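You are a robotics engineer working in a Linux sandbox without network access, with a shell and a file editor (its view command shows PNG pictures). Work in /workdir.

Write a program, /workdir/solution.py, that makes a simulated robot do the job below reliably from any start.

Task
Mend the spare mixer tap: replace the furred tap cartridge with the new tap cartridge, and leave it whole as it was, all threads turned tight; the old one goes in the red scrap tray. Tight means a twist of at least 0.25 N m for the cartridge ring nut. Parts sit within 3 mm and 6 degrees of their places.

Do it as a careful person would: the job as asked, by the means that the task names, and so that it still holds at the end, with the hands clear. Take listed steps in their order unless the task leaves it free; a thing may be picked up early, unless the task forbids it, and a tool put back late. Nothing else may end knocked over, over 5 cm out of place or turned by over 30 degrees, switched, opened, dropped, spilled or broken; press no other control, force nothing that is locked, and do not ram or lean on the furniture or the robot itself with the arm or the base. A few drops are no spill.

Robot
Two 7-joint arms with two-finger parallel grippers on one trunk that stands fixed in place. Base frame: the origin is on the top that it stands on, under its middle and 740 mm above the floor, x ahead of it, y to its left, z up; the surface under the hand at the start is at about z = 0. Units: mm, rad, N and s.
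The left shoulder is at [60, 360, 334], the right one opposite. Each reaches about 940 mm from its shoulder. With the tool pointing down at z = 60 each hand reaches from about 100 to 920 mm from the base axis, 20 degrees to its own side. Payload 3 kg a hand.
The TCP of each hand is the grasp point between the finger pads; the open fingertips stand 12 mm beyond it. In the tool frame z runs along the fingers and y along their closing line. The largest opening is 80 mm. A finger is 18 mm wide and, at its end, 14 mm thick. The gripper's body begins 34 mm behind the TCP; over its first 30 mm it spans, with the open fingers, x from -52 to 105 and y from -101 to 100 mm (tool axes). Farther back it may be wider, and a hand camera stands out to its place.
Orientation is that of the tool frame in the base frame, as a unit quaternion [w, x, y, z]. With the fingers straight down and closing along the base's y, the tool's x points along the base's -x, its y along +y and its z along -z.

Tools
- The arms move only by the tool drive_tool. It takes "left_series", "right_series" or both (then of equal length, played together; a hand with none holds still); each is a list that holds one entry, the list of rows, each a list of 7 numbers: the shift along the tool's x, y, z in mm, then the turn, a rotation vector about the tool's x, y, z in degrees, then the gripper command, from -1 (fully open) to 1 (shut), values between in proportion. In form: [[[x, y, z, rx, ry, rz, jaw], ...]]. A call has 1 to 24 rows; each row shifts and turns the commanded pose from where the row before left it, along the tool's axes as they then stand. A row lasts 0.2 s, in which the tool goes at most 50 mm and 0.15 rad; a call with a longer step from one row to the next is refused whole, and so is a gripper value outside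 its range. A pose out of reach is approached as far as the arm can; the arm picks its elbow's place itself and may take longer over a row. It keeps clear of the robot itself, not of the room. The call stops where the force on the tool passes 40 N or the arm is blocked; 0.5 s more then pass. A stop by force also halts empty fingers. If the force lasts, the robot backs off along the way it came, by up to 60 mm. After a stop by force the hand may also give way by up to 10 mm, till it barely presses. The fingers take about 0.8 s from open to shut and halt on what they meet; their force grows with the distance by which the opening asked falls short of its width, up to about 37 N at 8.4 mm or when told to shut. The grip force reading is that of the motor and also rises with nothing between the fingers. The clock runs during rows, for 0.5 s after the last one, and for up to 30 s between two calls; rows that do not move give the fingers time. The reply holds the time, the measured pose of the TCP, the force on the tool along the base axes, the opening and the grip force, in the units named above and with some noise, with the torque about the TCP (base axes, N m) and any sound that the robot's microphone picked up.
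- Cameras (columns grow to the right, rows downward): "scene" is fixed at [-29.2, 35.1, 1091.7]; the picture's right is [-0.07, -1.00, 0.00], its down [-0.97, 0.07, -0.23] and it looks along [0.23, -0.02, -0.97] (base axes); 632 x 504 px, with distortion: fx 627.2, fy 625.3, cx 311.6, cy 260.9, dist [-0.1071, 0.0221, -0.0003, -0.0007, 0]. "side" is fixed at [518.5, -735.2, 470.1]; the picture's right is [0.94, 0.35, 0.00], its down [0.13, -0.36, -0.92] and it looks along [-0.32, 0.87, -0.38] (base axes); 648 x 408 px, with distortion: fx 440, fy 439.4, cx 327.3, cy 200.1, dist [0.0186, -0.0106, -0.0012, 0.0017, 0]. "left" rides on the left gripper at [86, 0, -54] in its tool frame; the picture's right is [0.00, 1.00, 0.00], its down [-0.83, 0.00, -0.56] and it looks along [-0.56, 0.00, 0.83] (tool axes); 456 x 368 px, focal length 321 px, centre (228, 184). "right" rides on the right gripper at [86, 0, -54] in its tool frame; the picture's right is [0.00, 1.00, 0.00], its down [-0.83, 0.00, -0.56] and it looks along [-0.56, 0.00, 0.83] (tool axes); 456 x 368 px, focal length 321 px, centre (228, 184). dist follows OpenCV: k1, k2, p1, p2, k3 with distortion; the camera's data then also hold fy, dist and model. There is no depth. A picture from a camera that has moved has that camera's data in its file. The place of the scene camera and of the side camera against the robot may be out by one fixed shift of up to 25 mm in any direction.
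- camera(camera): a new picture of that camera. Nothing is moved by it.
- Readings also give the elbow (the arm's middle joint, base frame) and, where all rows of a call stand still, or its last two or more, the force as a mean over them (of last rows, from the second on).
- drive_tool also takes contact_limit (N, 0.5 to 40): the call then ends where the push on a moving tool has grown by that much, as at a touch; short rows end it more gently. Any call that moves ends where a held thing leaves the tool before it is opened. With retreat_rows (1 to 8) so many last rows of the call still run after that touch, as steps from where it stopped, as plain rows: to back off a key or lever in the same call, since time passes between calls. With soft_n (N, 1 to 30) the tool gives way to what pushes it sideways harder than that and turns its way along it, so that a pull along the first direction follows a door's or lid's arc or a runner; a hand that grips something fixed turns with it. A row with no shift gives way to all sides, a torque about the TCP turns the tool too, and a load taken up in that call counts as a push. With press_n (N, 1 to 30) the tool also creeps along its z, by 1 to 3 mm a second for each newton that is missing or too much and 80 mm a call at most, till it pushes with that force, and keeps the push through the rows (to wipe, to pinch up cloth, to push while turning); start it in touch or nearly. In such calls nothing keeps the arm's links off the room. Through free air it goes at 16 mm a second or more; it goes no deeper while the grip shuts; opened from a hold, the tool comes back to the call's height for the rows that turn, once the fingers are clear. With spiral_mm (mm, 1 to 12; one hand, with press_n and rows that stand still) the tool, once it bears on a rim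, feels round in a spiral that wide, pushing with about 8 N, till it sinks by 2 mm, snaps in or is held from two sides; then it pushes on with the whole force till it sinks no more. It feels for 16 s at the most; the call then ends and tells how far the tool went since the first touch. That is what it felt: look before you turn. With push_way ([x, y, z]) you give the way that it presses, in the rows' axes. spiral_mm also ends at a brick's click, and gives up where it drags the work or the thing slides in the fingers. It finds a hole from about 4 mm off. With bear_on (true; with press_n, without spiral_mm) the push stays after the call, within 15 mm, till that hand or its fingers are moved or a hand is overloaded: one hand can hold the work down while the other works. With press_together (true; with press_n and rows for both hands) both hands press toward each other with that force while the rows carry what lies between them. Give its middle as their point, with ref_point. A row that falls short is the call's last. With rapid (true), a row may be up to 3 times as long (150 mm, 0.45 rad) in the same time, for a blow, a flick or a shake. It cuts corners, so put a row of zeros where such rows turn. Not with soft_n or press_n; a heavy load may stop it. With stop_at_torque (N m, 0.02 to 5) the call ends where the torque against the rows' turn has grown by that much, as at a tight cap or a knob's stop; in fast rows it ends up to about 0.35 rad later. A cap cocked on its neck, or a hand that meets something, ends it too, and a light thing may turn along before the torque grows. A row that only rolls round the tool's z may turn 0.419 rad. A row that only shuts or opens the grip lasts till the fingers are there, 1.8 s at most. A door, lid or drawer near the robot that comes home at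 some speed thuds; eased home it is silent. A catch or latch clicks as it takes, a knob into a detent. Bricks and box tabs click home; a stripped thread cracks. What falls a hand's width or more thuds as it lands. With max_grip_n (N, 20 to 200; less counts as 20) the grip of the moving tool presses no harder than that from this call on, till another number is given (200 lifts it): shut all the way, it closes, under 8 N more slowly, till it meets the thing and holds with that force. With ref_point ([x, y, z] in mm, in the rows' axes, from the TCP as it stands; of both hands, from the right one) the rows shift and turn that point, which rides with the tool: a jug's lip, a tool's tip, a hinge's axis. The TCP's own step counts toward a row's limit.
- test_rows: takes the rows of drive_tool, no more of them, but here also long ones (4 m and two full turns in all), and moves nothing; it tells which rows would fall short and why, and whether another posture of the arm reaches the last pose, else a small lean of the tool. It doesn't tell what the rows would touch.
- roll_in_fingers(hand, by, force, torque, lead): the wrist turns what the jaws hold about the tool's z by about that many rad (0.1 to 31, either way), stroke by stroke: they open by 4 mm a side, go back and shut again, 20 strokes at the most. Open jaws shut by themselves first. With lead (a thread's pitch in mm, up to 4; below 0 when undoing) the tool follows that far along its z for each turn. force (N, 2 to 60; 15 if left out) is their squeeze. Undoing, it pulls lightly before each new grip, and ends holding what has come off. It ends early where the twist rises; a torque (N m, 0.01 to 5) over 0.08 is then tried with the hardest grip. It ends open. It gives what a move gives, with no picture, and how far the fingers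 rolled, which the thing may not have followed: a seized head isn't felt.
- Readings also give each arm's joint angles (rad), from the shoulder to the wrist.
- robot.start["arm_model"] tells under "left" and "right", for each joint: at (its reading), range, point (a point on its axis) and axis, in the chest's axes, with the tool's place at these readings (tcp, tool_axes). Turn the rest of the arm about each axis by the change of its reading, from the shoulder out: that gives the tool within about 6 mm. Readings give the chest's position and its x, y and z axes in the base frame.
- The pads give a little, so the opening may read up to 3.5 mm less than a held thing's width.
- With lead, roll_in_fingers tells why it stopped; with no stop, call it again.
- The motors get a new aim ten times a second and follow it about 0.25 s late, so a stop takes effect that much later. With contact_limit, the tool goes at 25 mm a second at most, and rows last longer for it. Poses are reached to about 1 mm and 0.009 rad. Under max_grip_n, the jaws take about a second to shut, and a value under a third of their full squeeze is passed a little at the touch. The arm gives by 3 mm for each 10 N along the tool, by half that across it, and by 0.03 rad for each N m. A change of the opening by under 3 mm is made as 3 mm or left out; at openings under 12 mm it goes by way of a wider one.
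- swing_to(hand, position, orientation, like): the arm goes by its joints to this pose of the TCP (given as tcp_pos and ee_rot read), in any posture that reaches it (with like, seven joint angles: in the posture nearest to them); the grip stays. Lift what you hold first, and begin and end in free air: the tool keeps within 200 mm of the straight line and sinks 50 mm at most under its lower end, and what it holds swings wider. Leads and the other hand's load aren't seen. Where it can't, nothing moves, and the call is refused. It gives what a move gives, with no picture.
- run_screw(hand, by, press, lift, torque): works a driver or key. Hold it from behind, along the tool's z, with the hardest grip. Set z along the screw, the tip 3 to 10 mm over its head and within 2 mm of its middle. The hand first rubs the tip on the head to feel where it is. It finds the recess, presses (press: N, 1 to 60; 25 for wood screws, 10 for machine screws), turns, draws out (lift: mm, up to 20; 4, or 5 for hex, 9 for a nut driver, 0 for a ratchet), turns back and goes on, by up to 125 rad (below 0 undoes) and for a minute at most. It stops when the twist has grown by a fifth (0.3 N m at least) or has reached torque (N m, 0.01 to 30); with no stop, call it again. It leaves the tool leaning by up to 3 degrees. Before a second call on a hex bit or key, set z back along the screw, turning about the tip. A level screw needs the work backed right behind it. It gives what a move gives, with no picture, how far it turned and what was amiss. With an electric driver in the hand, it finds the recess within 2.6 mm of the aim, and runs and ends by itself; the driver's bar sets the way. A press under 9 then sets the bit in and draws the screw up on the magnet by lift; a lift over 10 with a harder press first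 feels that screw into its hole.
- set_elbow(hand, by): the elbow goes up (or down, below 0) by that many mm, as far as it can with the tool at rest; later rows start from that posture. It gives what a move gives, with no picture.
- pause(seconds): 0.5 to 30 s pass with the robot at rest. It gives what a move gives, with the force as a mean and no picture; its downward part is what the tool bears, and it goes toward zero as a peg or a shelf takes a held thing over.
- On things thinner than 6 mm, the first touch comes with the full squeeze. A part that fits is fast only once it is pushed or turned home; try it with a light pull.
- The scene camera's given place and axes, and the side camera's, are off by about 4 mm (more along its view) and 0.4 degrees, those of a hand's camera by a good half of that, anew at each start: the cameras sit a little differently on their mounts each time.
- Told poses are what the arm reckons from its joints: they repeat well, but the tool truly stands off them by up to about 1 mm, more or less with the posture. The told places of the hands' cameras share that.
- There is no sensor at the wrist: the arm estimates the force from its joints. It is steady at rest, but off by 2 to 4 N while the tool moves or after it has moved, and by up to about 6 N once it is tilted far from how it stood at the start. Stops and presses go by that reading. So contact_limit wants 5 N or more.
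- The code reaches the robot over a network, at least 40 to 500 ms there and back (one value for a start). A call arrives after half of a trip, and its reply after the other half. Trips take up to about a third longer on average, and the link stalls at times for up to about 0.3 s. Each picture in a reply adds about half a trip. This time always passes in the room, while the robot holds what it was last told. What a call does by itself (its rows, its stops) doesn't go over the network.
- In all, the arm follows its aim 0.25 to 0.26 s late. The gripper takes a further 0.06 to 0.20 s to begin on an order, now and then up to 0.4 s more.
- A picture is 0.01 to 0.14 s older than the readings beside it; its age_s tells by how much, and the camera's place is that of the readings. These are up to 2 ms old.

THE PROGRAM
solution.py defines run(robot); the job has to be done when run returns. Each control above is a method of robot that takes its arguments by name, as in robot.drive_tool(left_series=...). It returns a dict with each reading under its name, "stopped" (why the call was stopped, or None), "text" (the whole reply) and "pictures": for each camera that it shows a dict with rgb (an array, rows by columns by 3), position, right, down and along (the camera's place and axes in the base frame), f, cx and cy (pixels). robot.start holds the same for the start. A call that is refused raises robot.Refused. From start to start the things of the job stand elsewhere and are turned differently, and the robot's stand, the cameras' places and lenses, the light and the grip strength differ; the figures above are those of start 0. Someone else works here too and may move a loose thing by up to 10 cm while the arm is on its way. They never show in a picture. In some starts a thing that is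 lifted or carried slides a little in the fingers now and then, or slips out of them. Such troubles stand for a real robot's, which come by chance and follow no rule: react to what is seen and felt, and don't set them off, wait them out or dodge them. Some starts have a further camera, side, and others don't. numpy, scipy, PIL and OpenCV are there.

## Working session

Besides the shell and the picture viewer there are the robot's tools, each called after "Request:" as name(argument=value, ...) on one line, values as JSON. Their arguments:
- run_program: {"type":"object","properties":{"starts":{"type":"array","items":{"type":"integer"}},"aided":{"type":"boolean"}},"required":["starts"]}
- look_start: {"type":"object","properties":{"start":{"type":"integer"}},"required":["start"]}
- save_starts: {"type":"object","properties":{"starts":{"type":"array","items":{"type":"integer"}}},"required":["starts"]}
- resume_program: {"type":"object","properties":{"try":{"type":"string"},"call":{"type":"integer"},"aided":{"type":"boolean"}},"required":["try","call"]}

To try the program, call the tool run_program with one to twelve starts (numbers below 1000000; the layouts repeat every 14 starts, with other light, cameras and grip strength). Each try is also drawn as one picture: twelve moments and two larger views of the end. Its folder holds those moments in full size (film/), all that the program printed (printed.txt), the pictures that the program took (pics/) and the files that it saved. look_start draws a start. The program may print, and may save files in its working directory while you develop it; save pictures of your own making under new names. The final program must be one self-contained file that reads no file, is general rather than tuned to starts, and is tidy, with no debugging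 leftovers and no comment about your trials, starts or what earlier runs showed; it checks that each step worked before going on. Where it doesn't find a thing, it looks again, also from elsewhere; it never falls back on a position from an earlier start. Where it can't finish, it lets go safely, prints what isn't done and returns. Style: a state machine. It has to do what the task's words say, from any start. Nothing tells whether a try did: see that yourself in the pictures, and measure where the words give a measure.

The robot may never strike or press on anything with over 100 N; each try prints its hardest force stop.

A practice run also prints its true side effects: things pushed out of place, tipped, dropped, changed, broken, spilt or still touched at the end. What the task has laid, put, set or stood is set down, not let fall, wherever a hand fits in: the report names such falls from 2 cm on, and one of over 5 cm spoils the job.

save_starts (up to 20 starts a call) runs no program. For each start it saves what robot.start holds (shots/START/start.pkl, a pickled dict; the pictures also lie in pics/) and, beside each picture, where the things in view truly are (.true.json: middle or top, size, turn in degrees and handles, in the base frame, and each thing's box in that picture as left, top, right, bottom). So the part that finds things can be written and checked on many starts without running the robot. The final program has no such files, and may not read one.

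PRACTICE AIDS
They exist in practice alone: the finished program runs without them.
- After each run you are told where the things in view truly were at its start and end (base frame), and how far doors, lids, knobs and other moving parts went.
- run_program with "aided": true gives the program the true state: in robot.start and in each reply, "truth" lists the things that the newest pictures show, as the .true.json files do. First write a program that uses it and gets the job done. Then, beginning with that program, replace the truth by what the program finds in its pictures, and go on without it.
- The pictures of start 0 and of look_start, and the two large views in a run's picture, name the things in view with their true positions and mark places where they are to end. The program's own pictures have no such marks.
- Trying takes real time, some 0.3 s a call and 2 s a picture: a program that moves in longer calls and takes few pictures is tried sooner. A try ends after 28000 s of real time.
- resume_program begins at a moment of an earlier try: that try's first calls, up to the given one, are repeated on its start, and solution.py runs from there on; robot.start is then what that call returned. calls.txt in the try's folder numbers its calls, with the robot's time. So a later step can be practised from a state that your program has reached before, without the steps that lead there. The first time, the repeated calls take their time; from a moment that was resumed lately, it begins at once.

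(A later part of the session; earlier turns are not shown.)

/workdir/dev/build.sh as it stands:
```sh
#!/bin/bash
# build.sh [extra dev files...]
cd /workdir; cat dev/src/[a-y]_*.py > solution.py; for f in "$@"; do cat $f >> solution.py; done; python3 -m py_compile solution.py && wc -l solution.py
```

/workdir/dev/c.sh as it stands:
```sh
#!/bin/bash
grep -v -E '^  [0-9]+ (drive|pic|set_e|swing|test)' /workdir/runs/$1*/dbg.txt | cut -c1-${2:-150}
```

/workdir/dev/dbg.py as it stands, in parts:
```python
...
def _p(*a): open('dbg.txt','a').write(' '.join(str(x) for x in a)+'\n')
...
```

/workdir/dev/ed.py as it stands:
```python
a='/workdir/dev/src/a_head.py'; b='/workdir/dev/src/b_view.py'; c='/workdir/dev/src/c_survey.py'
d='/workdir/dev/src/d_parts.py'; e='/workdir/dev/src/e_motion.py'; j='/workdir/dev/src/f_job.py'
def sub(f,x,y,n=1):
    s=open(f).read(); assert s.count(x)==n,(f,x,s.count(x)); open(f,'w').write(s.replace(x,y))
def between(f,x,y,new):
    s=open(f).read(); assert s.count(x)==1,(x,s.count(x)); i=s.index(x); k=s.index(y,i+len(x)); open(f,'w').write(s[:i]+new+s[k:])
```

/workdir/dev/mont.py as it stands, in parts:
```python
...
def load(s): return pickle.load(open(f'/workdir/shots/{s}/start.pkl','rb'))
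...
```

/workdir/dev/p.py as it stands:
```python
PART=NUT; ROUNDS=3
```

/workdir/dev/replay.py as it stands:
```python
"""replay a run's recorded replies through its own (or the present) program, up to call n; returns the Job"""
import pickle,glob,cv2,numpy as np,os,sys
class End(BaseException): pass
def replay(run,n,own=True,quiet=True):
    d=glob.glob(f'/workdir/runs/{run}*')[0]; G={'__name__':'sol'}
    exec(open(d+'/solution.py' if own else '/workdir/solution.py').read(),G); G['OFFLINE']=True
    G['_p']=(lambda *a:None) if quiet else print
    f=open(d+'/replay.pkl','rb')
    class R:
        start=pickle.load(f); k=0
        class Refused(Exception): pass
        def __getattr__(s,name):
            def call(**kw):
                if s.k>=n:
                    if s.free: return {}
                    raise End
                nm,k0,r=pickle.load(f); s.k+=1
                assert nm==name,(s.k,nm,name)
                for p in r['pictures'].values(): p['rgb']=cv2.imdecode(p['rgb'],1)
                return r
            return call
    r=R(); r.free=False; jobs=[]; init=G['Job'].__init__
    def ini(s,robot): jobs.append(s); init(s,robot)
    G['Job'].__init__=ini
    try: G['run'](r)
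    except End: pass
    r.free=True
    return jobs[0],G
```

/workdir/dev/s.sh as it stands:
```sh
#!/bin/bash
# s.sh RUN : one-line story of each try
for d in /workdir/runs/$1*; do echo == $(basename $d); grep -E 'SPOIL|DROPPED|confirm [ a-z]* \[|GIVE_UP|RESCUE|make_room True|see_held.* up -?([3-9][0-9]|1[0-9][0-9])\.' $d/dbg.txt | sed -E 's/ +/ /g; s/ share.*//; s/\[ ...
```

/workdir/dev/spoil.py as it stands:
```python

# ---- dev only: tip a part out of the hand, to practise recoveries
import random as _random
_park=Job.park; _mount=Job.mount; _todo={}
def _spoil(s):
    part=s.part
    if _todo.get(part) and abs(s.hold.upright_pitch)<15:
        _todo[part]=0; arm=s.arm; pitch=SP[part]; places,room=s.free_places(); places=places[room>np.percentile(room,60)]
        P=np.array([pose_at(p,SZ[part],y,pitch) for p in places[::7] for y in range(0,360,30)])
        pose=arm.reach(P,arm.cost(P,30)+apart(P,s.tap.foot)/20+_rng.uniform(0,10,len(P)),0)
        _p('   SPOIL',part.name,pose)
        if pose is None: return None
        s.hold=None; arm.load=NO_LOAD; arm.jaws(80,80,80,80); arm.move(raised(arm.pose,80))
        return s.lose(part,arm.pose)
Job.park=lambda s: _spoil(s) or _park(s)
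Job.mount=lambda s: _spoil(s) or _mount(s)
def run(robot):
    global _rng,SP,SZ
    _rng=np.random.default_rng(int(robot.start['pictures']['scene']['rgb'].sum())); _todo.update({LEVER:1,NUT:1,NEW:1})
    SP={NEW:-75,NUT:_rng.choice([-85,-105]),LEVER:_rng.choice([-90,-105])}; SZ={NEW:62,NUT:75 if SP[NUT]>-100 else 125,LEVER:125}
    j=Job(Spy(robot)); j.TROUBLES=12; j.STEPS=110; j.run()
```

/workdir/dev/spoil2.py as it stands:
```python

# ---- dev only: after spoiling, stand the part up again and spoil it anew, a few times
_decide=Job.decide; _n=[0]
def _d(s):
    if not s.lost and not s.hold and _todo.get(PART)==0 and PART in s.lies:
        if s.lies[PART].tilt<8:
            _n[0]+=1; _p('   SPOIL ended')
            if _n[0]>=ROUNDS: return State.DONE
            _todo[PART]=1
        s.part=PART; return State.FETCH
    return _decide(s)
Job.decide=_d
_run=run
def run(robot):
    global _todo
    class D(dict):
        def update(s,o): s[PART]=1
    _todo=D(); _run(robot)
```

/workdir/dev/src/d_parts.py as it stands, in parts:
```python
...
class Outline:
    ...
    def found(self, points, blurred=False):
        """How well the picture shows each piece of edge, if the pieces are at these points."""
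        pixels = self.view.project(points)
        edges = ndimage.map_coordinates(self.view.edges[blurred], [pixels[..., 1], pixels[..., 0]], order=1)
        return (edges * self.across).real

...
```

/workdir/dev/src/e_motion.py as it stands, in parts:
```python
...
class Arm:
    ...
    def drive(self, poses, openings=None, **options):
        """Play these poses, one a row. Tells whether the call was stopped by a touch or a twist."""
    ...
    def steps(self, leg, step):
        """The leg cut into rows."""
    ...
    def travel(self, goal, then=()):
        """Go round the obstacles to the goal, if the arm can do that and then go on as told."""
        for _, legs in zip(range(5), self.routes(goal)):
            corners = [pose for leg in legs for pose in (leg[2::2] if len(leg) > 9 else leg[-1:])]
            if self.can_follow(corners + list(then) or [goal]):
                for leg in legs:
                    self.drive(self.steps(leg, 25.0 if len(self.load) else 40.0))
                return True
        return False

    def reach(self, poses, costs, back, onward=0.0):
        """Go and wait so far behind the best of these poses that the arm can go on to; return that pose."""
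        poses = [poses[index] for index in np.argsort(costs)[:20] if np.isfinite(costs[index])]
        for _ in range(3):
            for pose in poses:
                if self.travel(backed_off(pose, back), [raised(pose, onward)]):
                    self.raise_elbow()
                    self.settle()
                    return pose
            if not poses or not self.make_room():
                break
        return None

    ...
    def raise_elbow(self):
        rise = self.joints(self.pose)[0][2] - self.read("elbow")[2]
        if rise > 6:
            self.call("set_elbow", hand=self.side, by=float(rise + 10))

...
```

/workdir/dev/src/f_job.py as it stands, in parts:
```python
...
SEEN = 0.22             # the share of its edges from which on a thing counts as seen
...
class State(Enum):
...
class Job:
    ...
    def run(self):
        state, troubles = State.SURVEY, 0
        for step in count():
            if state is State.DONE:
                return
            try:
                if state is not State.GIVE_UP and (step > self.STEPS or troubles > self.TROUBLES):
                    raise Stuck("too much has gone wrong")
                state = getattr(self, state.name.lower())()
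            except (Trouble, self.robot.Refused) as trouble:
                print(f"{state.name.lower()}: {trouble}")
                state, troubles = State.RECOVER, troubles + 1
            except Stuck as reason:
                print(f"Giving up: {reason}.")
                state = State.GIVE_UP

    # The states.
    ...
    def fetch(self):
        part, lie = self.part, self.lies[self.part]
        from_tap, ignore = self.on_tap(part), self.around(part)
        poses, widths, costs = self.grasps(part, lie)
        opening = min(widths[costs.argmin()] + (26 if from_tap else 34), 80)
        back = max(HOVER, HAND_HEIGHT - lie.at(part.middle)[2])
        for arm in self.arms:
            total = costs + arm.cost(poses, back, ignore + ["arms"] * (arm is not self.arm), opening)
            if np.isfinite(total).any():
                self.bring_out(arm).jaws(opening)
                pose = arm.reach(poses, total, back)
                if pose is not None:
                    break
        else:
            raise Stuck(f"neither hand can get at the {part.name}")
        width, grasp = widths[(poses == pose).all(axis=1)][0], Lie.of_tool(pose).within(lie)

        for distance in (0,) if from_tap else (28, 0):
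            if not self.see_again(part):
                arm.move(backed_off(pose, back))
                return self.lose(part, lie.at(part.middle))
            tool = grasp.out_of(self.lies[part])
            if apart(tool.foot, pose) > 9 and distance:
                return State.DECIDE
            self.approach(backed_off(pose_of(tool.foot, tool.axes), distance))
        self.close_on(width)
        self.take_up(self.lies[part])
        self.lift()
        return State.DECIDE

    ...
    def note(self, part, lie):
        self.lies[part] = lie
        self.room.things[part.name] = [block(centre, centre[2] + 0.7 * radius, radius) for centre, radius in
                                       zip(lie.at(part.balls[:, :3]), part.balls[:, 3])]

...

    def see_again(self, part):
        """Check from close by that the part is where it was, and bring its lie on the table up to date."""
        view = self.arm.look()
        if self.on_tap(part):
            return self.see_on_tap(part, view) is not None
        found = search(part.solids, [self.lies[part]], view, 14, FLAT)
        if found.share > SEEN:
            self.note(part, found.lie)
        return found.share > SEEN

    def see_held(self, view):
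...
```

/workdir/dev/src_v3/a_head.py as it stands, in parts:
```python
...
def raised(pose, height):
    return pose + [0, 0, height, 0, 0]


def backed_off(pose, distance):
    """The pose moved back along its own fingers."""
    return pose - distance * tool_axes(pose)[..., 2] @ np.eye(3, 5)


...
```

```bash
cd /workdir; dev/c.sh 046_start48 170 | sed -n '17,45p'; grep -n -B3 -A12 'forearm' runs/046_start48/dbg.txt | cut -c1-190; echo; grep -n -A12 '^ *32[89] see_held' runs/046_start42/dbg.txt | cut -c1-190 | head -30; sed -n '/^  343 /,/^  356 /p' runs/046_start42/dbg.txt | cut -c1-190
```

```text
    142 guesses  [([497.0, -288.0, 24.0], 180)] share 0.49
    146 confirm  ring nut [ 497.9 -289.    24.5] h-178 t180 share 0.46
146 t270 FETCH ring nut right
    151 see_again True ring nut [ 497.6 -289.1   24.5] h-176 t180 share 0.39
    154 see_again False ring nut [ 497.6 -289.1   24.5] h-176 t180 share 0.15
155 t282 SEARCH ring nut right
    160 guesses  [([497.0, -289.0, 24.0], 180)] share 0.52
    164 confirm  ring nut [ 497.5 -289.    24.5] h-176 t180 share 0.52
164 t292 FETCH ring nut right
    169 see_again True ring nut [ 497.4 -289.1   24.5] h-176 t180 share 0.37
    172 see_again False ring nut [ 497.4 -289.1   24.5] h-176 t180 share 0.16
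173 t305 SEARCH ring nut right
    178 guesses  [([496.0, -289.0, 24.0], 180)] share 0.51
    182 confirm  ring nut [ 497.6 -289.2   24.5] h-176 t180 share 0.49
182 t315 FETCH ring nut right
    187 see_again True ring nut [ 497.7 -289.1   24.5] h-177 t180 share 0.36
    190 see_again False ring nut [ 497.7 -289.1   24.5] h-177 t180 share 0.20
191 t328 SEARCH ring nut right
    196 guesses  [([497.0, -289.0, 24.0], 180)] share 0.51
    200 confirm  ring nut [ 497.5 -289.1   24.5] h-177 t180 share 0.51
200 t338 FETCH ring nut right
    205 see_again True ring nut [ 497.7 -289.8   24.5] h-180 t180 share 0.37
    207 see_again False ring nut [ 497.7 -289.8   24.5] h-180 t180 share 0.16
208 t349 SEARCH ring nut right
    213 guesses  [([497.0, -289.0, 24.0], 180)] share 0.54
    217 confirm  ring nut [ 497.7 -289.2   24.5] h-177 t180 share 0.52
217 t360 FETCH ring nut right
    222 see_again True ring nut [ 497.7 -289.2   24.5] h-177 t180 share 0.35
    225 see_again False ring nut [ 497.7 -289.2   24.5] h-177 t180 share 0.16
398-  370 drive r t599 [ 287.  -128.8   53.5] 122.8 -0.0 F[ 0.6 -0.9 -1.8] Mz0.06 o49.0 g41 q3 -0.4  
399-  371 pic right ['lift', 'fetch'] new ta [193, -54, 34] -52 0 | cartri [286, -128, 53] 161 0 | mixer  [353, 360, 16] -178 0
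400-    371 see_held  [-0.1 -1.1 13.7] up -0.0 share 0.12
401:  373 drive r t604 [284.5 -70.9  75.4] 60.0 -75.4 F[1.8 0.  1.1] Mz-0.3 o49.0 g41 q3 -0.6 stopped in row 20 (right hand): the arm was blocked (forearm ['the right forearm leant on someth
402-373 t604 RECOVER ring nut right
403:  374 drive r t605 [284.5 -70.8  75.4] 60.0 -75.4 F[ 1.8 -0.   1.1] Mz-0.31 o49.0 g41 q3 -0.6  ['the right forearm leant on something, up to 6 N', 'stops so far: 1']
404-  375 pic right ['lift', 'recover'] new ta [193, -54, 34] -52 0 | cartri [284, -71, 74] 133 75 | mixer  [353, 360, 16] -178 0
405-    375 see_held  [-3.4 -1.2 14. ] up -0.0 share 0.16
406-375 t605 PARK ring nut right
407:  377 drive r t617 [304.3 -12.5  54.3] 60.1 -0.1 F[-0.3 -0.5 -0.1] Mz0.06 o49.0 g41 q3 -0.6  ['the right forearm leant on something, up to 6 N', 'stops so far: 1']
408-  378 set_e r t618 [304.1 -12.5  54.2] 60.1 -0.1 F[0.1 0.2 1.2] Mz0.07 o49.0 g42 q3 -0.5  ['stops so far: 1']
409-  379 drive r t619 [305.8 -12.4  54. ] 60.1 -0.1 F[-0.4 -0.4  0.8] Mz0.16 o49.0 g41 q3 -0.5  ['stops so far: 1']
410-  380 pic right ['set_down', 'park'] new ta [193, -54, 34] -52 0 | cartri [306, -12, 54] 99 0 | mixer  [353, 360, 16] -178 0
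411-    380 see_held  [-3.4 -1.6 15.8] up -0.0 share 0.08
412-  381 drive r t624 [306.  -12.1  12.9] 60.1 -0.1 F[0.1 1.2 2.2] Mz0.17 o49.0 g41 q3 -0.3 stopped in row 16 (right hand): the force on the tool change ['stops so far: 1']
413-  382 drive r t625 [306.  -12.1  12.8] 60.1 -0.1 F[1.  2.7 0.7] Mz0.17 o75.0 g0 q3 -0.3  ['stops so far: 1']
414-  383 drive r t626 [306.2 -12.5  47.6] 60.1 -0.1 F[-1.8  0.6 -0.3] Mz-0.03 o75.0 g0 q3 -0.4  ['stops so far: 1']
415-  384 drive r t628 [305.8 -12.2 105.7] 60.1 -0.1 F[-0.6 -0.4 -1.2] Mz0.0 o75.0 g0 q3 -0.7  ['stops so far: 1']
416-   SPOIL ended

341:    328 see_held  [-1.5 -0.6 -1.6] up -144.2 share -0.10
342-328 t575 PARK ring nut right
343-  329 test short ["row 9, 10, 11 (row 9: the arm would meet the robot's body; short by 14.0 mm and 0.087 rad; no clear posture reaches the last pose from here; it does
344-  330 test short ["row 10, 11, 12 (row 10: the arm would meet the robot's body; short by 12.0 mm and 0.087 rad; no clear posture reaches the last pose from here; it do
345-  331 test short ["row 9, 10, 11, 12, 13 (row 9: the arm would meet the robot's body; short by 7.0 mm and 0.052 rad; no clear posture reaches the last pose from here; 
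346-  332 test short ["row 10, 11, 12, 13 (row 10: the arm would meet the robot's body; short by 19.0 mm and 0.314 rad; no clear posture reaches the last pose from here; i
347-  333 test short ["row 7, 8, 9, 10, 11, 12, 13 (row 7: the arm would meet the robot's body; short by 22.0 mm and 0.052 rad; no clear posture reaches the last pose from
348-  334 test short ["row 11, 12, 13 (row 11: the arm would meet the robot's body; short by 18.0 mm and 0.122 rad; no clear posture reaches the last pose from here; it do
349-  335 test short ["row 10, 11, 12, 13 (row 10: the arm would meet the robot's body; short by 22.0 mm and 0.401 rad; no clear posture reaches the last pose from here; i
350-  336 test short ['row 9, 10, 11, 12, 13 (row 9: the arm would meet the other arm; short by 7.0 mm and 0.052 rad; no clear posture reaches the last pose from here; it 
351-  337 test short ["row 7, 8, 9, 10, 11, 12, 13 (row 7: the arm would meet the robot's body; short by 13.0 mm and 0.035 rad; no clear posture reaches the last pose from
352-  338 test short ['row 10, 11, 12, 13 (row 10: the arm would meet the other arm; short by 12.0 mm and 0.209 rad; no clear posture reaches the last pose from here; it d
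353-  339 test short ["row 9, 10, 11, 12, 13 (row 9: the arm would meet the robot's body; short by 30.0 mm and 0.209 rad; no clear posture reaches the last pose from here;
  343 drive r t603 [ 320.1 -106.    62. ] 135.9 15.8 F[ 1.8 -2.6  0.5] Mz0.0 o49.3 g43 q3 -0.7  
    343 make_room True  
  345 drive r t608 [ 351.  -222.1   84. ] -30.7 -2.9 F[-0.5 -2.4 -1.6] Mz-0.16 o49.3 g43 q3 0.5  
  346 drive r t610 [ 356.  -225.5   83.3] -31.9 -11.9 F[ 0.1 -3.1  0.9] Mz-0.04 o49.3 g43 q3 0.7  ['right hand out of reach, approached as far as the arm can: row 2 (row 2: joint 5, 6 at its
346 t610 RECOVER ring nut right
  347 drive r t610 [ 356.1 -225.4   83.4] -31.9 -11.8 F[ 0.3 -2.7  0.9] Mz-0.04 o49.3 g43 q3 0.7  
  348 pic right ['lift', 'recover'] new ta [171, -4, 34] -99 0 | cartri [351, -222, 76] 153 132 | mixer  [327, 92, 16] 163 0
    348 see_held  [-1.5 -0.6 -1.6] up -144.2 share -0.02
348 t610 PARK ring nut right
  349 test short ['row 2, 3, 4, 5, 6, 7, 8, 9, 10, 11, 12 (row 2: joint 5, 6 at its end (1 is at the shoulder); short by 37.0 mm and 0.611 rad; no clear posture reache
  350 test short ['row 1, 2, 3, 4, 5, 6, 7, 8, 9, 10, 11, 12, 13 (row 1: joint 5, 6 at its end (1 is at the shoulder); short by 22.0 mm and 0.035 rad; no clear posture
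  351 test short ['row 1, 2, 3, 4, 5, 6, 7, 8, 9, 10, 11, 12, 13 (row 1: joint 5, 6 at its end (1 is at the shoulder); short by 54.0 mm and 0.017 rad; no clear posture
  352 test short ['row 1, 2, 3, 4, 5, 6, 7, 8, 9, 10, 11, 12, 13 (row 1: joint 5, 6 at its end (1 is at the shoulder); short by 54.0 mm and 0.017 rad; no clear posture
  353 test short ['row 1, 2, 3, 4, 5, 6, 7, 8, 9, 10, 11, 12, 13 (row 1: joint 5, 6 at its end (1 is at the shoulder); short by 54.0 mm and 0.017 rad; no clear posture
  354 test short ['row 1, 2, 3, 4, 5, 6, 7, 8, 9, 10, 11 (row 1: joint 5, 6 at its end (1 is at the shoulder); short by 29.0 mm and 0.489 rad; no clear posture reaches
  355 test short ['row 2, 3, 4, 5, 6, 7, 8, 9, 10, 11, 12 (row 2: joint 5, 6 at its end (1 is at the shoulder); short by 36.0 mm and 0.611 rad; no clear posture reache
  356 test short ['row 1, 2, 3, 4, 5, 6, 7, 8, 9, 10, 11 (row 1: joint 5, 6 at its end (1 is at the shoulder); short by 28.0 mm and 0.489 rad; no clear posture reaches
```

```bash
cd /workdir/dev; cat > /tmp/x.py <<'E'
from ed import *
sub(j,'''        for distance in (0,) if from_tap else (28, 0):
            if not self.see_again(part):''','''        for distance in (0,) if from_tap else (28, 0):
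            if not self.see_again(part, SEEN if distance else SEEN / 2):''')
sub(j,'''    def see_again(self, part):''','''    def see_again(self, part, least):''')
sub(j,'''            self.note(part, found.lie)
        return found.share > SEEN
''','''            self.note(part, found.lie)
        return found.share > least
''')
sub(e,'''        for _ in range(3):
            for pose in poses:
                if self.travel(backed_off(pose, back), [raised(pose, onward)]):''','''        for _ in range(3):
            self.raise_elbow()
            for pose in poses:
                if self.travel(backed_off(pose, back), [raised(pose, onward)]):''')
sub(e,'''                for leg in legs:
                    self.drive(self.steps(leg, 25.0 if len(self.load) else 40.0))
                return True''','''                for leg in legs:
                    self.drive(self.steps(leg, 25.0 if len(self.load) else 40.0))
                return True''')
E
PYTHONPATH=. python3 /tmp/x.py; echo 'PART=LEVER; ROUNDS=3' > p.py; cd ..; dev/build.sh dev/log.py dev/dbg.py dev/spoil.py dev/spoil2.py dev/p.py; sed -n '/^  343 /,/^  347 /p' runs/046_start42/dbg.txt | cut -c1-300; python3 - <<'E'
import sys; sys.path.insert(0,'/workdir/dev')
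from replay import *
import numpy as np; np.set_printoptions(precision=2,suppress=True,linewidth=200)
d=glob.glob('/workdir/runs/046_start42')[0]
f=open(d+'/replay.pkl','rb'); pickle.load(f); k=0
while k<347:
    nm,kw,r=pickle.load(f); k+=1
    if k>=322 and nm not in('test_rows','camera'): print(k,nm,np.array(r['right_joint angles']),r['right_elbow'])
E
```

```text
1927 solution.py
  343 drive r t603 [ 320.1 -106.    62. ] 135.9 15.8 F[ 1.8 -2.6  0.5] Mz0.0 o49.3 g43 q3 -0.7  
    343 make_room True  
  345 drive r t608 [ 351.  -222.1   84. ] -30.7 -2.9 F[-0.5 -2.4 -1.6] Mz-0.16 o49.3 g43 q3 0.5  
  346 drive r t610 [ 356.  -225.5   83.3] -31.9 -11.9 F[ 0.1 -3.1  0.9] Mz-0.04 o49.3 g43 q3 0.7  ['right hand out of reach, approached as far as the arm can: row 2 (row 2: joint 5, 6 at its end (1 is at the shoulder);
346 t610 RECOVER ring nut right
  347 drive r t610 [ 356.1 -225.4   83.4] -31.9 -11.8 F[ 0.3 -2.7  0.9] Mz-0.04 o49.3 g43 q3 0.7  
323 drive_tool [ 1.29  0.35 -0.62  2.61  1.28  0.87 -2.84] [153.8, -209.1, 608.1]
325 drive_tool [ 1.31  0.43 -0.58  2.58  1.39  0.88 -2.91] [155.1, -182.9, 591.8]
326 drive_tool [ 1.31  0.43 -0.58  2.58  1.39  0.88 -2.91] [155.1, -182.9, 591.8]
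327 drive_tool [ 1.29  0.29 -0.67  2.62  1.19  0.88 -2.81] [152.0, -226.9, 618.0]
343 drive_tool [ 1.48  0.22 -0.66  2.71  1.06  0.47 -2.54] [122.1, -232.0, 628.1]
345 drive_tool [ 0.03  0.37  0.46  2.39  2.88 -0.46 -1.9 ] [242.1, -318.0, 602.0]
346 drive_tool [-0.28  0.5   0.68  2.31  2.88 -0.57 -1.99] [274.9, -366.8, 580.2]
347 drive_tool [-0.28  0.5   0.68  2.31  2.88 -0.57 -1.99] [274.9, -366.8, 580.2]
```

Request:
run_program(starts=[42,48,44,43], aided=true)

```text
start 42: the program ran to its end; ended at 326 s after 175 calls; force stops 0; side effects: none; picture: runs/047_start42/film.png
truly, at the start (base frame, mm): new tap cartridge middle [171.0, -4.0, 34.0], turned -99.0 degrees; cartridge ring nut middle [260.0, 240.0, 96.0], turned -180.0 degrees; mixer lever middle [260.0, 274.0, 129.0], turned -180.0 degrees; scrap dish top [255.0, -260.0, 4.0], turned -90.0 degrees; leaflet middle [572.0, 45.0, 133.0], turned -94.0 degrees; hobby tool box lid middle [684.0, 590.0, 167.0], turned to -0.0 degrees (shut 0.0, open 105.0); third socket switch middle [809.0, -305.0, 287.0], turned to -7.0 degrees (shut -7.0, open 7.0); fourth socket switch middle [809.0, -335.0, 287.0], turned to 7.0 degrees (shut -7.0, open 7.0); hobby tool box middle [685.0, 590.0, 62.0], turned -90.0 degrees
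truly, at the end (base frame, mm): new tap cartridge middle [171.0, -4.0, 34.0], turned -99.0 degrees; cartridge ring nut middle [260.0, 240.0, 96.0], turned -180.0 degrees; mixer lever middle [341.0, 102.0, 16.0], turned 141.0 degrees; furred tap cartridge middle [260.0, 240.0, 95.0], turned -180.0 degrees; scrap dish top [255.0, -261.0, 4.0], turned -90.0 degrees; leaflet middle [572.0, 45.0, 133.0], turned -94.0 degrees; red scrap tray middle [255.0, -261.0, 13.0], turned -90.0 degrees
truly, parts that move: hobby tool box lid turns from 0 (shut) to 105 (open) degrees: -0 at the start, -0 to -0 on the way, -0 at the end; third socket switch turns from -7 (shut) to 7 (open) degrees: -7 at the start, -7 to -7 on the way, -7 at the end; fourth socket switch turns from -7 (shut) to 7 (open) degrees: 7 at the start, 7 to 7 on the way, 7 at the end
Looking for the lever.
Looking for the lever.
park: the part has slipped
Looking for the lever.
Looking for the lever.
park: the right arm was stopped: stopped in row 6 (right hand): the arm was blocked; the commanded pose is now the measured one

start 48: the program ran to its end; ended at 659 s after 372 calls; force stops 0; side effects: none; picture: runs/047_start48/film.png
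truly, at the start (base frame, mm): new tap cartridge middle [193.0, -54.0, 34.0], turned -52.0 degrees; cartridge ring nut middle [260.0, 140.0, 96.0], turned -180.0 degrees; mixer lever middle [260.0, 174.0, 129.0], turned -180.0 degrees; scrap dish top [255.0, -360.0, 4.0], turned -90.0 degrees; fourth socket switch middle [809.0, -435.0, 287.0], turned to 7.0 degrees (shut -7.0, open 7.0); leaflet middle [564.0, 37.0, 133.0], turned -98.0 degrees; hobby tool box lid middle [684.0, 490.0, 167.0], turned to -0.0 degrees (shut 0.0, open 105.0)
truly, at the end (base frame, mm): new tap cartridge middle [260.0, 140.0, 95.0], turned -112.0 degrees; cartridge ring nut middle [260.0, 140.0, 97.0], turned -105.0 degrees; mixer lever middle [376.0, -452.0, 16.0], turned 93.0 degrees; furred tap cartridge middle [240.0, -349.0, 38.0], turned 131.0 degrees; scrap dish top [251.0, -360.0, 4.0], turned -91.0 degrees; red scrap tray middle [251.0, -360.0, 13.0], turned -91.0 degrees
truly, parts that move: fourth socket switch turns from -7 (shut) to 7 (open) degrees: 7 at the start, 7 to 7 on the way, 7 at the end; hobby tool box lid turns from 0 (shut) to 105 (open) degrees: -0 at the start, -0 to -0 on the way, -0 at the end; third socket switch turns from -7 (shut) to 7 (open) degrees: -7 at the start, -7 to -7 on the way, -7 at the end
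Looking for the lever.
Looking for the ring nut.
Looking for the lever.
Looking for the lever.

start 44: the program ran to its end; ended at 550 s after 293 calls; force stops 0; side effects: none; picture: runs/047_start44/film.png
truly, at the start (base frame, mm): new tap cartridge middle [336.0, 303.0, 34.0], turned -82.0 degrees; cartridge ring nut middle [210.0, 290.0, 96.0], turned 180.0 degrees; mixer lever middle [210.0, 324.0, 129.0], turned 180.0 degrees; scrap dish top [205.0, -210.0, 4.0], turned -90.0 degrees; hobby tool box lid middle [634.0, 640.0, 167.0], turned to -0.0 degrees (shut 0.0, open 105.0); leaflet middle [547.0, 103.0, 133.0], turned -82.0 degrees; hobby tool box middle [635.0, 640.0, 62.0], turned -90.0 degrees; third socket switch middle [758.0, -255.0, 287.0], turned to -7.0 degrees (shut -7.0, open 7.0)
truly, at the end (base frame, mm): new tap cartridge middle [336.0, 303.0, 34.0], turned -82.0 degrees; cartridge ring nut middle [210.0, 290.0, 96.0], turned 180.0 degrees; mixer lever middle [324.0, 115.0, 16.0], turned 63.0 degrees; furred tap cartridge middle [210.0, 290.0, 95.0], turned 180.0 degrees; scrap dish top [205.0, -210.0, 4.0], turned -90.0 degrees; leaflet middle [547.0, 103.0, 133.0], turned -82.0 degrees; red scrap tray middle [205.0, -210.0, 13.0], turned -90.0 degrees
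truly, parts that move: hobby tool box lid turns from 0 (shut) to 105 (open) degrees: -0 at the start, -0 to -0 on the way, -0 at the end; third socket switch turns from -7 (shut) to 7 (open) degrees: -7 at the start, -7 to -7 on the way, -7 at the end; fourth socket switch turns from -7 (shut) to 7 (open) degrees: 7 at the start, 7 to 7 on the way, 7 at the end
Looking for the lever.
fetch: something is in the way of the lever
Looking for the lever.
Looking for the lever.
Looking for the lever.
Looking for the lever.
Looking for the lever.
Looking for the lever.

start 43: the program ran to its end; ended at 681 s after 369 calls; force stops 0; side effects: mixer lever on the floor; picture: runs/047_start43/film.png
truly, at the start (base frame, mm): new tap cartridge middle [250.0, 476.0, 34.0], turned -90.0 degrees; cartridge ring nut middle [354.0, 339.0, 96.0], turned 135.0 degrees; mixer lever middle [377.0, 363.0, 129.0], turned 135.0 degrees; furred tap cartridge middle [354.0, 339.0, 95.0], turned 135.0 degrees; scrap dish top [162.0, 190.0, 4.0], turned 37.0 degrees; leaflet middle [380.0, 26.0, 133.0], turned -134.0 degrees
truly, at the end (base frame, mm): new tap cartridge middle [250.0, 476.0, 34.0], turned -90.0 degrees; cartridge ring nut middle [354.0, 339.0, 96.0], turned 135.0 degrees; mixer lever middle [-412.0, 665.0, -727.0], turned 63.0 degrees; furred tap cartridge middle [354.0, 339.0, 95.0], turned 135.0 degrees; scrap dish top [162.0, 190.0, 4.0], turned 37.0 degrees; third socket switch middle [356.0, -434.0, 287.0], turned to -7.0 degrees (shut -7.0, open 7.0); fourth socket switch middle [335.0, -455.0, 287.0], turned to 7.0 degrees (shut -7.0, open 7.0); leaflet middle [380.0, 26.0, 133.0], turned -134.0 degrees
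truly, parts that move: third socket switch turns from -7 (shut) to 7 (open) degrees: -7 at the start, -7 to -7 on the way, -7 at the end; fourth socket switch turns from -7 (shut) to 7 (open) degrees: 7 at the start, 7 to 7 on the way, 7 at the end; hobby tool box lid turns from 0 (shut) to 105 (open) degrees: -0 at the start, -0 to -0 on the way, -0 at the end
park: the part has slipped
Looking for the lever.
Looking for the lever.
Looking for the lever.
Looking for the lever.
Giving up: neither hand can get at the lever.
Not done: the old cartridge is not in the tray; the new cartridge is not fitted; the ring nut is not fitted; the lever is not fitted
```

```bash
cd /workdir; dev/s.sh 047
```

```text
== 047_start42
 SPOIL lever; 72 lever  t0; SPOIL ended; SPOIL lever; 98 lever  t177; 110 up -159.1; 124 lever  t90; 134 up -77.9; 138 up -77.9; 151 lever  t0; SPOIL ended; SPOIL ended;

== 047_start43
 74 lever  t177; 84 up -158.7; 88 up -158.7; 95 make_room True ; 121 lever  t90; 131 up -102.0; 134 up -102.0; 147 lever  t0; SPOIL ended; SPOIL lever; 365 lever  t90;365 t671 GIVE_UP lever left;

== 047_start44
 SPOIL lever; 79 lever  t90; 100 up 64.9; 104 up 64.9; 117 lever  t0; SPOIL ended; SPOIL lever; 140 lever  t177; 157 up -169.1; 164 up -169.1; 191 lever  t90; 203 up -78.0; 207 up -78.0; 216 make_room True ; 223 lever  t0; SPOIL ended; SPOIL lever; 263 lever  t93; 273 up -93.4; 278 up -93.4; 285 make_room True ; 293 lever  t0; SPOIL ended;

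== 047_start48
 SPOIL lever; 72 lever  t0; SPOIL ended; 82 up -49.7; 87 up -49.7; 237 nut  t0; SPOIL lever; 347 lever  t0; SPOIL ended; SPOIL lever; 372 lever  t0; SPOIL ended;
```

```bash
cd /workdir; grep -B5 -A4 'was blocked' runs/047_start42/dbg.txt | cut -c1-200 | head -24; echo; dev/c.sh 047_start48 140 | sed -n '10,20p;28,42p'; echo; grep -B6 -A3 -m1 'RECOVER' runs/047_start44/dbg.txt | cut -c1-180
```

```text
  159 drive r t293 [301.8  58.5  14.6] -172.8 0.2 F[ 1.1 -0.8  1.9] Mz-0.15 o41.2 g44 q3 -0.1  
  160 drive r t295 [302.1  58.6  54.7] -172.8 0.2 F[ 1.  -2.3 -1.6] Mz-0.1 o41.2 g44 q3 -0.1  
  161 pic right ['lift', 'fetch'] new ta [171, -4, 34] -99 0 | cartri [260, 240, 96] -180 0 | mixer  [270, 48, 56] -71 0
    161 see_held  [ 0.5 -0.  14.8] up 0.2 share 0.06
  163 drive r t301 [288.3 -27.  113.5] 61.4 -57.9 F[ 3.  -5.2 -1.5] Mz-0.89 o41.2 g44 q3 -0.6  
  164 drive r t303 [286.  -43.8 125.5] 60.1 -99.5 F[ 7.  -6.1  0.7] Mz-1.23 o41.2 g44 q3 -0.5 stopped in row 6 (right hand): the arm was blocked; the comm ['the right forearm leant on something, up to
164 t303 RECOVER lever right
  165 drive r t304 [285.8 -43.6 125.6] 60.2 -99.4 F[ 7.  -6.4  0.8] Mz-1.24 o41.2 g44 q3 -0.5  ['stops so far: 1']
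  166 drive r t305 [287.9 -41.1 125.7] 60.1 -99.5 F[ 6.7 -6.1  1.3] Mz-1.22 o41.2 g44 q3 -0.5  ['the right forearm leant on something, up to 10 N', 'stops so far: 1']
  167 pic right ['lift', 'recover'] new ta [171, -4, 34] -99 0 | cartri [260, 240, 96] -180 0 | mixer  [280, -42, 93] 148 100

    60 see_held  [-0.3 -1.5 14.3] up 0.1 share 0.03
   SPOIL lever [ 272. -118.  125.   60.  -90.]
64 t111 SEARCH lever right
    68 guesses  [([207.0, -261.0, 21.0], 90)] share 0.18
    72 confirm  lever [ 192.5 -263.7   -0. ] h-120 t0 share 0.28
   SPOIL ended
72 t125 FETCH lever right
    76 see_again True lever [ 192.8 -264.8   -0. ] h-126 t0 share 0.40
    78 see_again True lever [ 193.1 -263.4    0. ] h-119 t0 share 0.36
    82 see_held  [-12.9  -0.2  10.9] up -49.7 share 0.24
82 t141 PARK lever right
    165 see_again True old cartridge [261.3 139.7  61. ] h-270 t0 share 0.52
    171 see_held  [-2.5 -1.5 51.2] up -1.5 share 0.34
171 t312 SCRAP old cartridge right
    178 see_held  [-3.5 -0.8 50.8] up -1.7 share 0.39
    184 shows_in_tray True  share 0.39
184 t332 FETCH new cartridge right
    190 see_again True new cartridge [194.2 -52.9   0. ] h0 t0 share 0.48
    194 see_again True new cartridge [194.7 -53.2   0. ] h-0 t0 share 0.47
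    198 see_held  [-0.6 -1.  51.2] up -0.0 share 0.30
198 t355 MOUNT new cartridge right
    203 see_held  [-1.2 -1.3 51.1] up 0.4 share 0.25
    215 see_on_tap  [261.5 140.1  61. ] -269.8 share 0.52
    215 check_seat True  share 0.52
215 t380 FETCH ring nut right
    221 see_again True ring nut [357.1 326.5  -0. ] h-96 t0 share 0.52

  83 pic right ['see_again', 'g'] new ta [336, 303, 34] -82 0 | cartri [210, 290, 96] 180 0 | mixer  [253, 60, 17] 170 90
    83 see_again True lever [217.   49.9  20.7] h82 t90 share 0.38
  84 drive r t148 [219.2  65.3  45.4] 81.8 -25.0 F[-0.4  1.8 -0.5] Mz-0.06 o75.9 g0 q3 0.0  
  85 pic right ['see_again', 'g'] new ta [336, 303, 34] -82 0 | cartri [210, 290, 96] 180 0 | mixer  [253, 60, 17] 170 90
    85 see_again True lever [217.1  50.6  20.7] h82 t90 share 0.31
  86 drive r t150 [219.   64.4  41.2] 81.8 -25.0 F[ 1.4  0.2 -0.7] Mz-0.02 o75.9 g0 q3 0.0 stopped in row 3 (right hand): the force on the tool changed 
86 t150 RECOVER lever right
  87 drive r t151 [219.   64.5  41.4] 81.8 -25.0 F[ 1.5  0.2 -0.6] Mz-0.03 o75.9 g0 q3 0.0  
  88 drive r t153 [219.   64.5  41.4] 81.8 -25.0 F[ 1.5  0.3 -0.6] Mz-0.03 o79.9 g0 q3 0.0  
  89 drive r t154 [220.4  76.   68.6] 81.8 -25.0 F[-0.6  0.2 -1.8] Mz-0.14 o79.9 g0 q3 0.0  
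```

```bash
cd /workdir; sed -n '/^215 t380/,/^237 t/p' runs/047_start48/dbg.txt | cut -c1-190
```

```text
215 t380 FETCH ring nut right
  216 drive r t383 [260.  139.5 174.4] 75.0 0.5 F[ 0.1  0.3 -2.4] Mz-0.03 o79.7 g0 q3 0.7  
  218 drive r t385 [356.7 325.9 105.4] 75.0 -0.6 F[ 1.  -2.4  0.9] Mz-0.03 o79.7 g0 q3 0.5  
  219 set_e r t386 [356.8 325.6 105.1] 75.0 -0.4 F[ 0.4 -0.3  0.2] Mz-0.06 o79.7 g0 q3 0.2  
  220 drive r t387 [357.2 326.4 106. ] 75.0 0.1 F[ 0.7 -1.7  0. ] Mz-0.01 o79.7 g0 q3 0.2  
  221 pic right ['see_again', 'g'] new ta [260, 140, 95] -112 0 | cartri [355, 327, 13] -154 0 | mixer  [280, -64, 13] 123 177
    221 see_again True ring nut [357.1 326.5  -0. ] h-96 t0 share 0.52
  222 drive r t391 [357.7 325.8  40.7] 72.6 0.0 F[ 0.7 -0.   2.5] Mz-0.03 o79.7 g0 q3 0.2  
  223 drive r t392 [357.6 326.9  41.9] 72.0 0.0 F[-1.1 -0.1  1.7] Mz0.04 o79.7 g0 q3 0.2  
  224 drive r t393 [356.7 326.8  40.8] 72.0 0.0 F[ 0.4 -0.2  1.8] Mz0.01 o79.7 g0 q3 0.2  
  225 pic right ['see_again', 'g'] new ta [260, 140, 95] -112 0 | cartri [279, 377, 13] -154 0 | mixer  [280, -64, 13] 123 177
    225 see_again False ring nut [357.1 326.5  -0. ] h-96 t0 share 0.01
  226 drive r t395 [356.7 325.9 106.1] 75.0 -0.1 F[ 0.4  0.7 -0.7] Mz-0.14 o79.7 g0 q3 0.2  
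226 t395 SEARCH ring nut right
  227 drive r t396 [356.8 325.9 106. ] 75.0 -0.2 F[ 0.3  0.7 -0.7] Mz-0.12 o79.7 g0 q3 0.2  
  229 drive r t398 [289.1 286.  166.8] 29.7 0.1 F[ 0.5 -0.4  0.2] Mz-0.01 o79.7 g0 q3 0.1  
  230 drive r t399 [289.1 287.7 168.3] 30.4 0.0 F[ 0.5 -1.1 -1.1] Mz-0.02 o79.7 g0 q3 0.1  
  231 drive r t400 [290.1 286.5 167.1] 29.9 0.0 F[-0.1  0.6  0.3] Mz-0.08 o79.7 g0 q3 0.1  
  232 pic right ['look_at', 'search'] new ta [260, 140, 95] -112 0 | cartri [279, 377, 13] -154 0 | mixer  [280, -64, 13] 123 177
    232 guesses  [([280.0, 377.0, 0.0], 0)] share 0.15
  233 drive r t402 [290.1 286.6 167.1] 29.9 0.0 F[-0.1  0.6  0.3] Mz-0.07 o79.7 g0 q3 0.1  
  235 drive r t406 [318.4 354.5 104.9] 150.2 14.8 F[-0.5 -0.1  2.2] Mz0.0 o79.7 g0 q3 0.6  
  236 set_e r t408 [318.  354.7 105.1] 150.0 14.9 F[-1.2  1.4  0.9] Mz0.01 o79.7 g0 q3 0.3  
  237 pic right ['look_at', 'confirm'] new ta [260, 140, 95] -112 0 | cartri [279, 377, 13] -154 0 | mixer  [280, -64, 13] 123 177
    237 confirm  ring nut [280.4 376.6   0. ] h3 t0 share 0.27
237 t408 FETCH ring nut right
```

```bash
cd /workdir/dev; cat > /tmp/x.py <<'E'
from ed import *
sub(j,'''            except Stuck as reason:
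                print(f"Giving up: {reason}.")
                state = State.GIVE_UP
''','''            except Exception as reason:
                print(f"Giving up: {reason}.")
                state = State.DONE if state is State.GIVE_UP else State.GIVE_UP
''')
E
PYTHONPATH=. python3 /tmp/x.py; cat >> dbg.py <<'E'
def print(*a):
    import builtins,traceback,sys
    builtins.print(*a); _p('   PRINT',*a)
    if sys.exc_info()[0] and not issubclass(sys.exc_info()[0],(Trouble,Stuck)): builtins.print(traceback.format_exc()[-900:])
E
cd ..; dev/build.sh dev/log.py dev/dbg.py
```

```text
1891 solution.py
```

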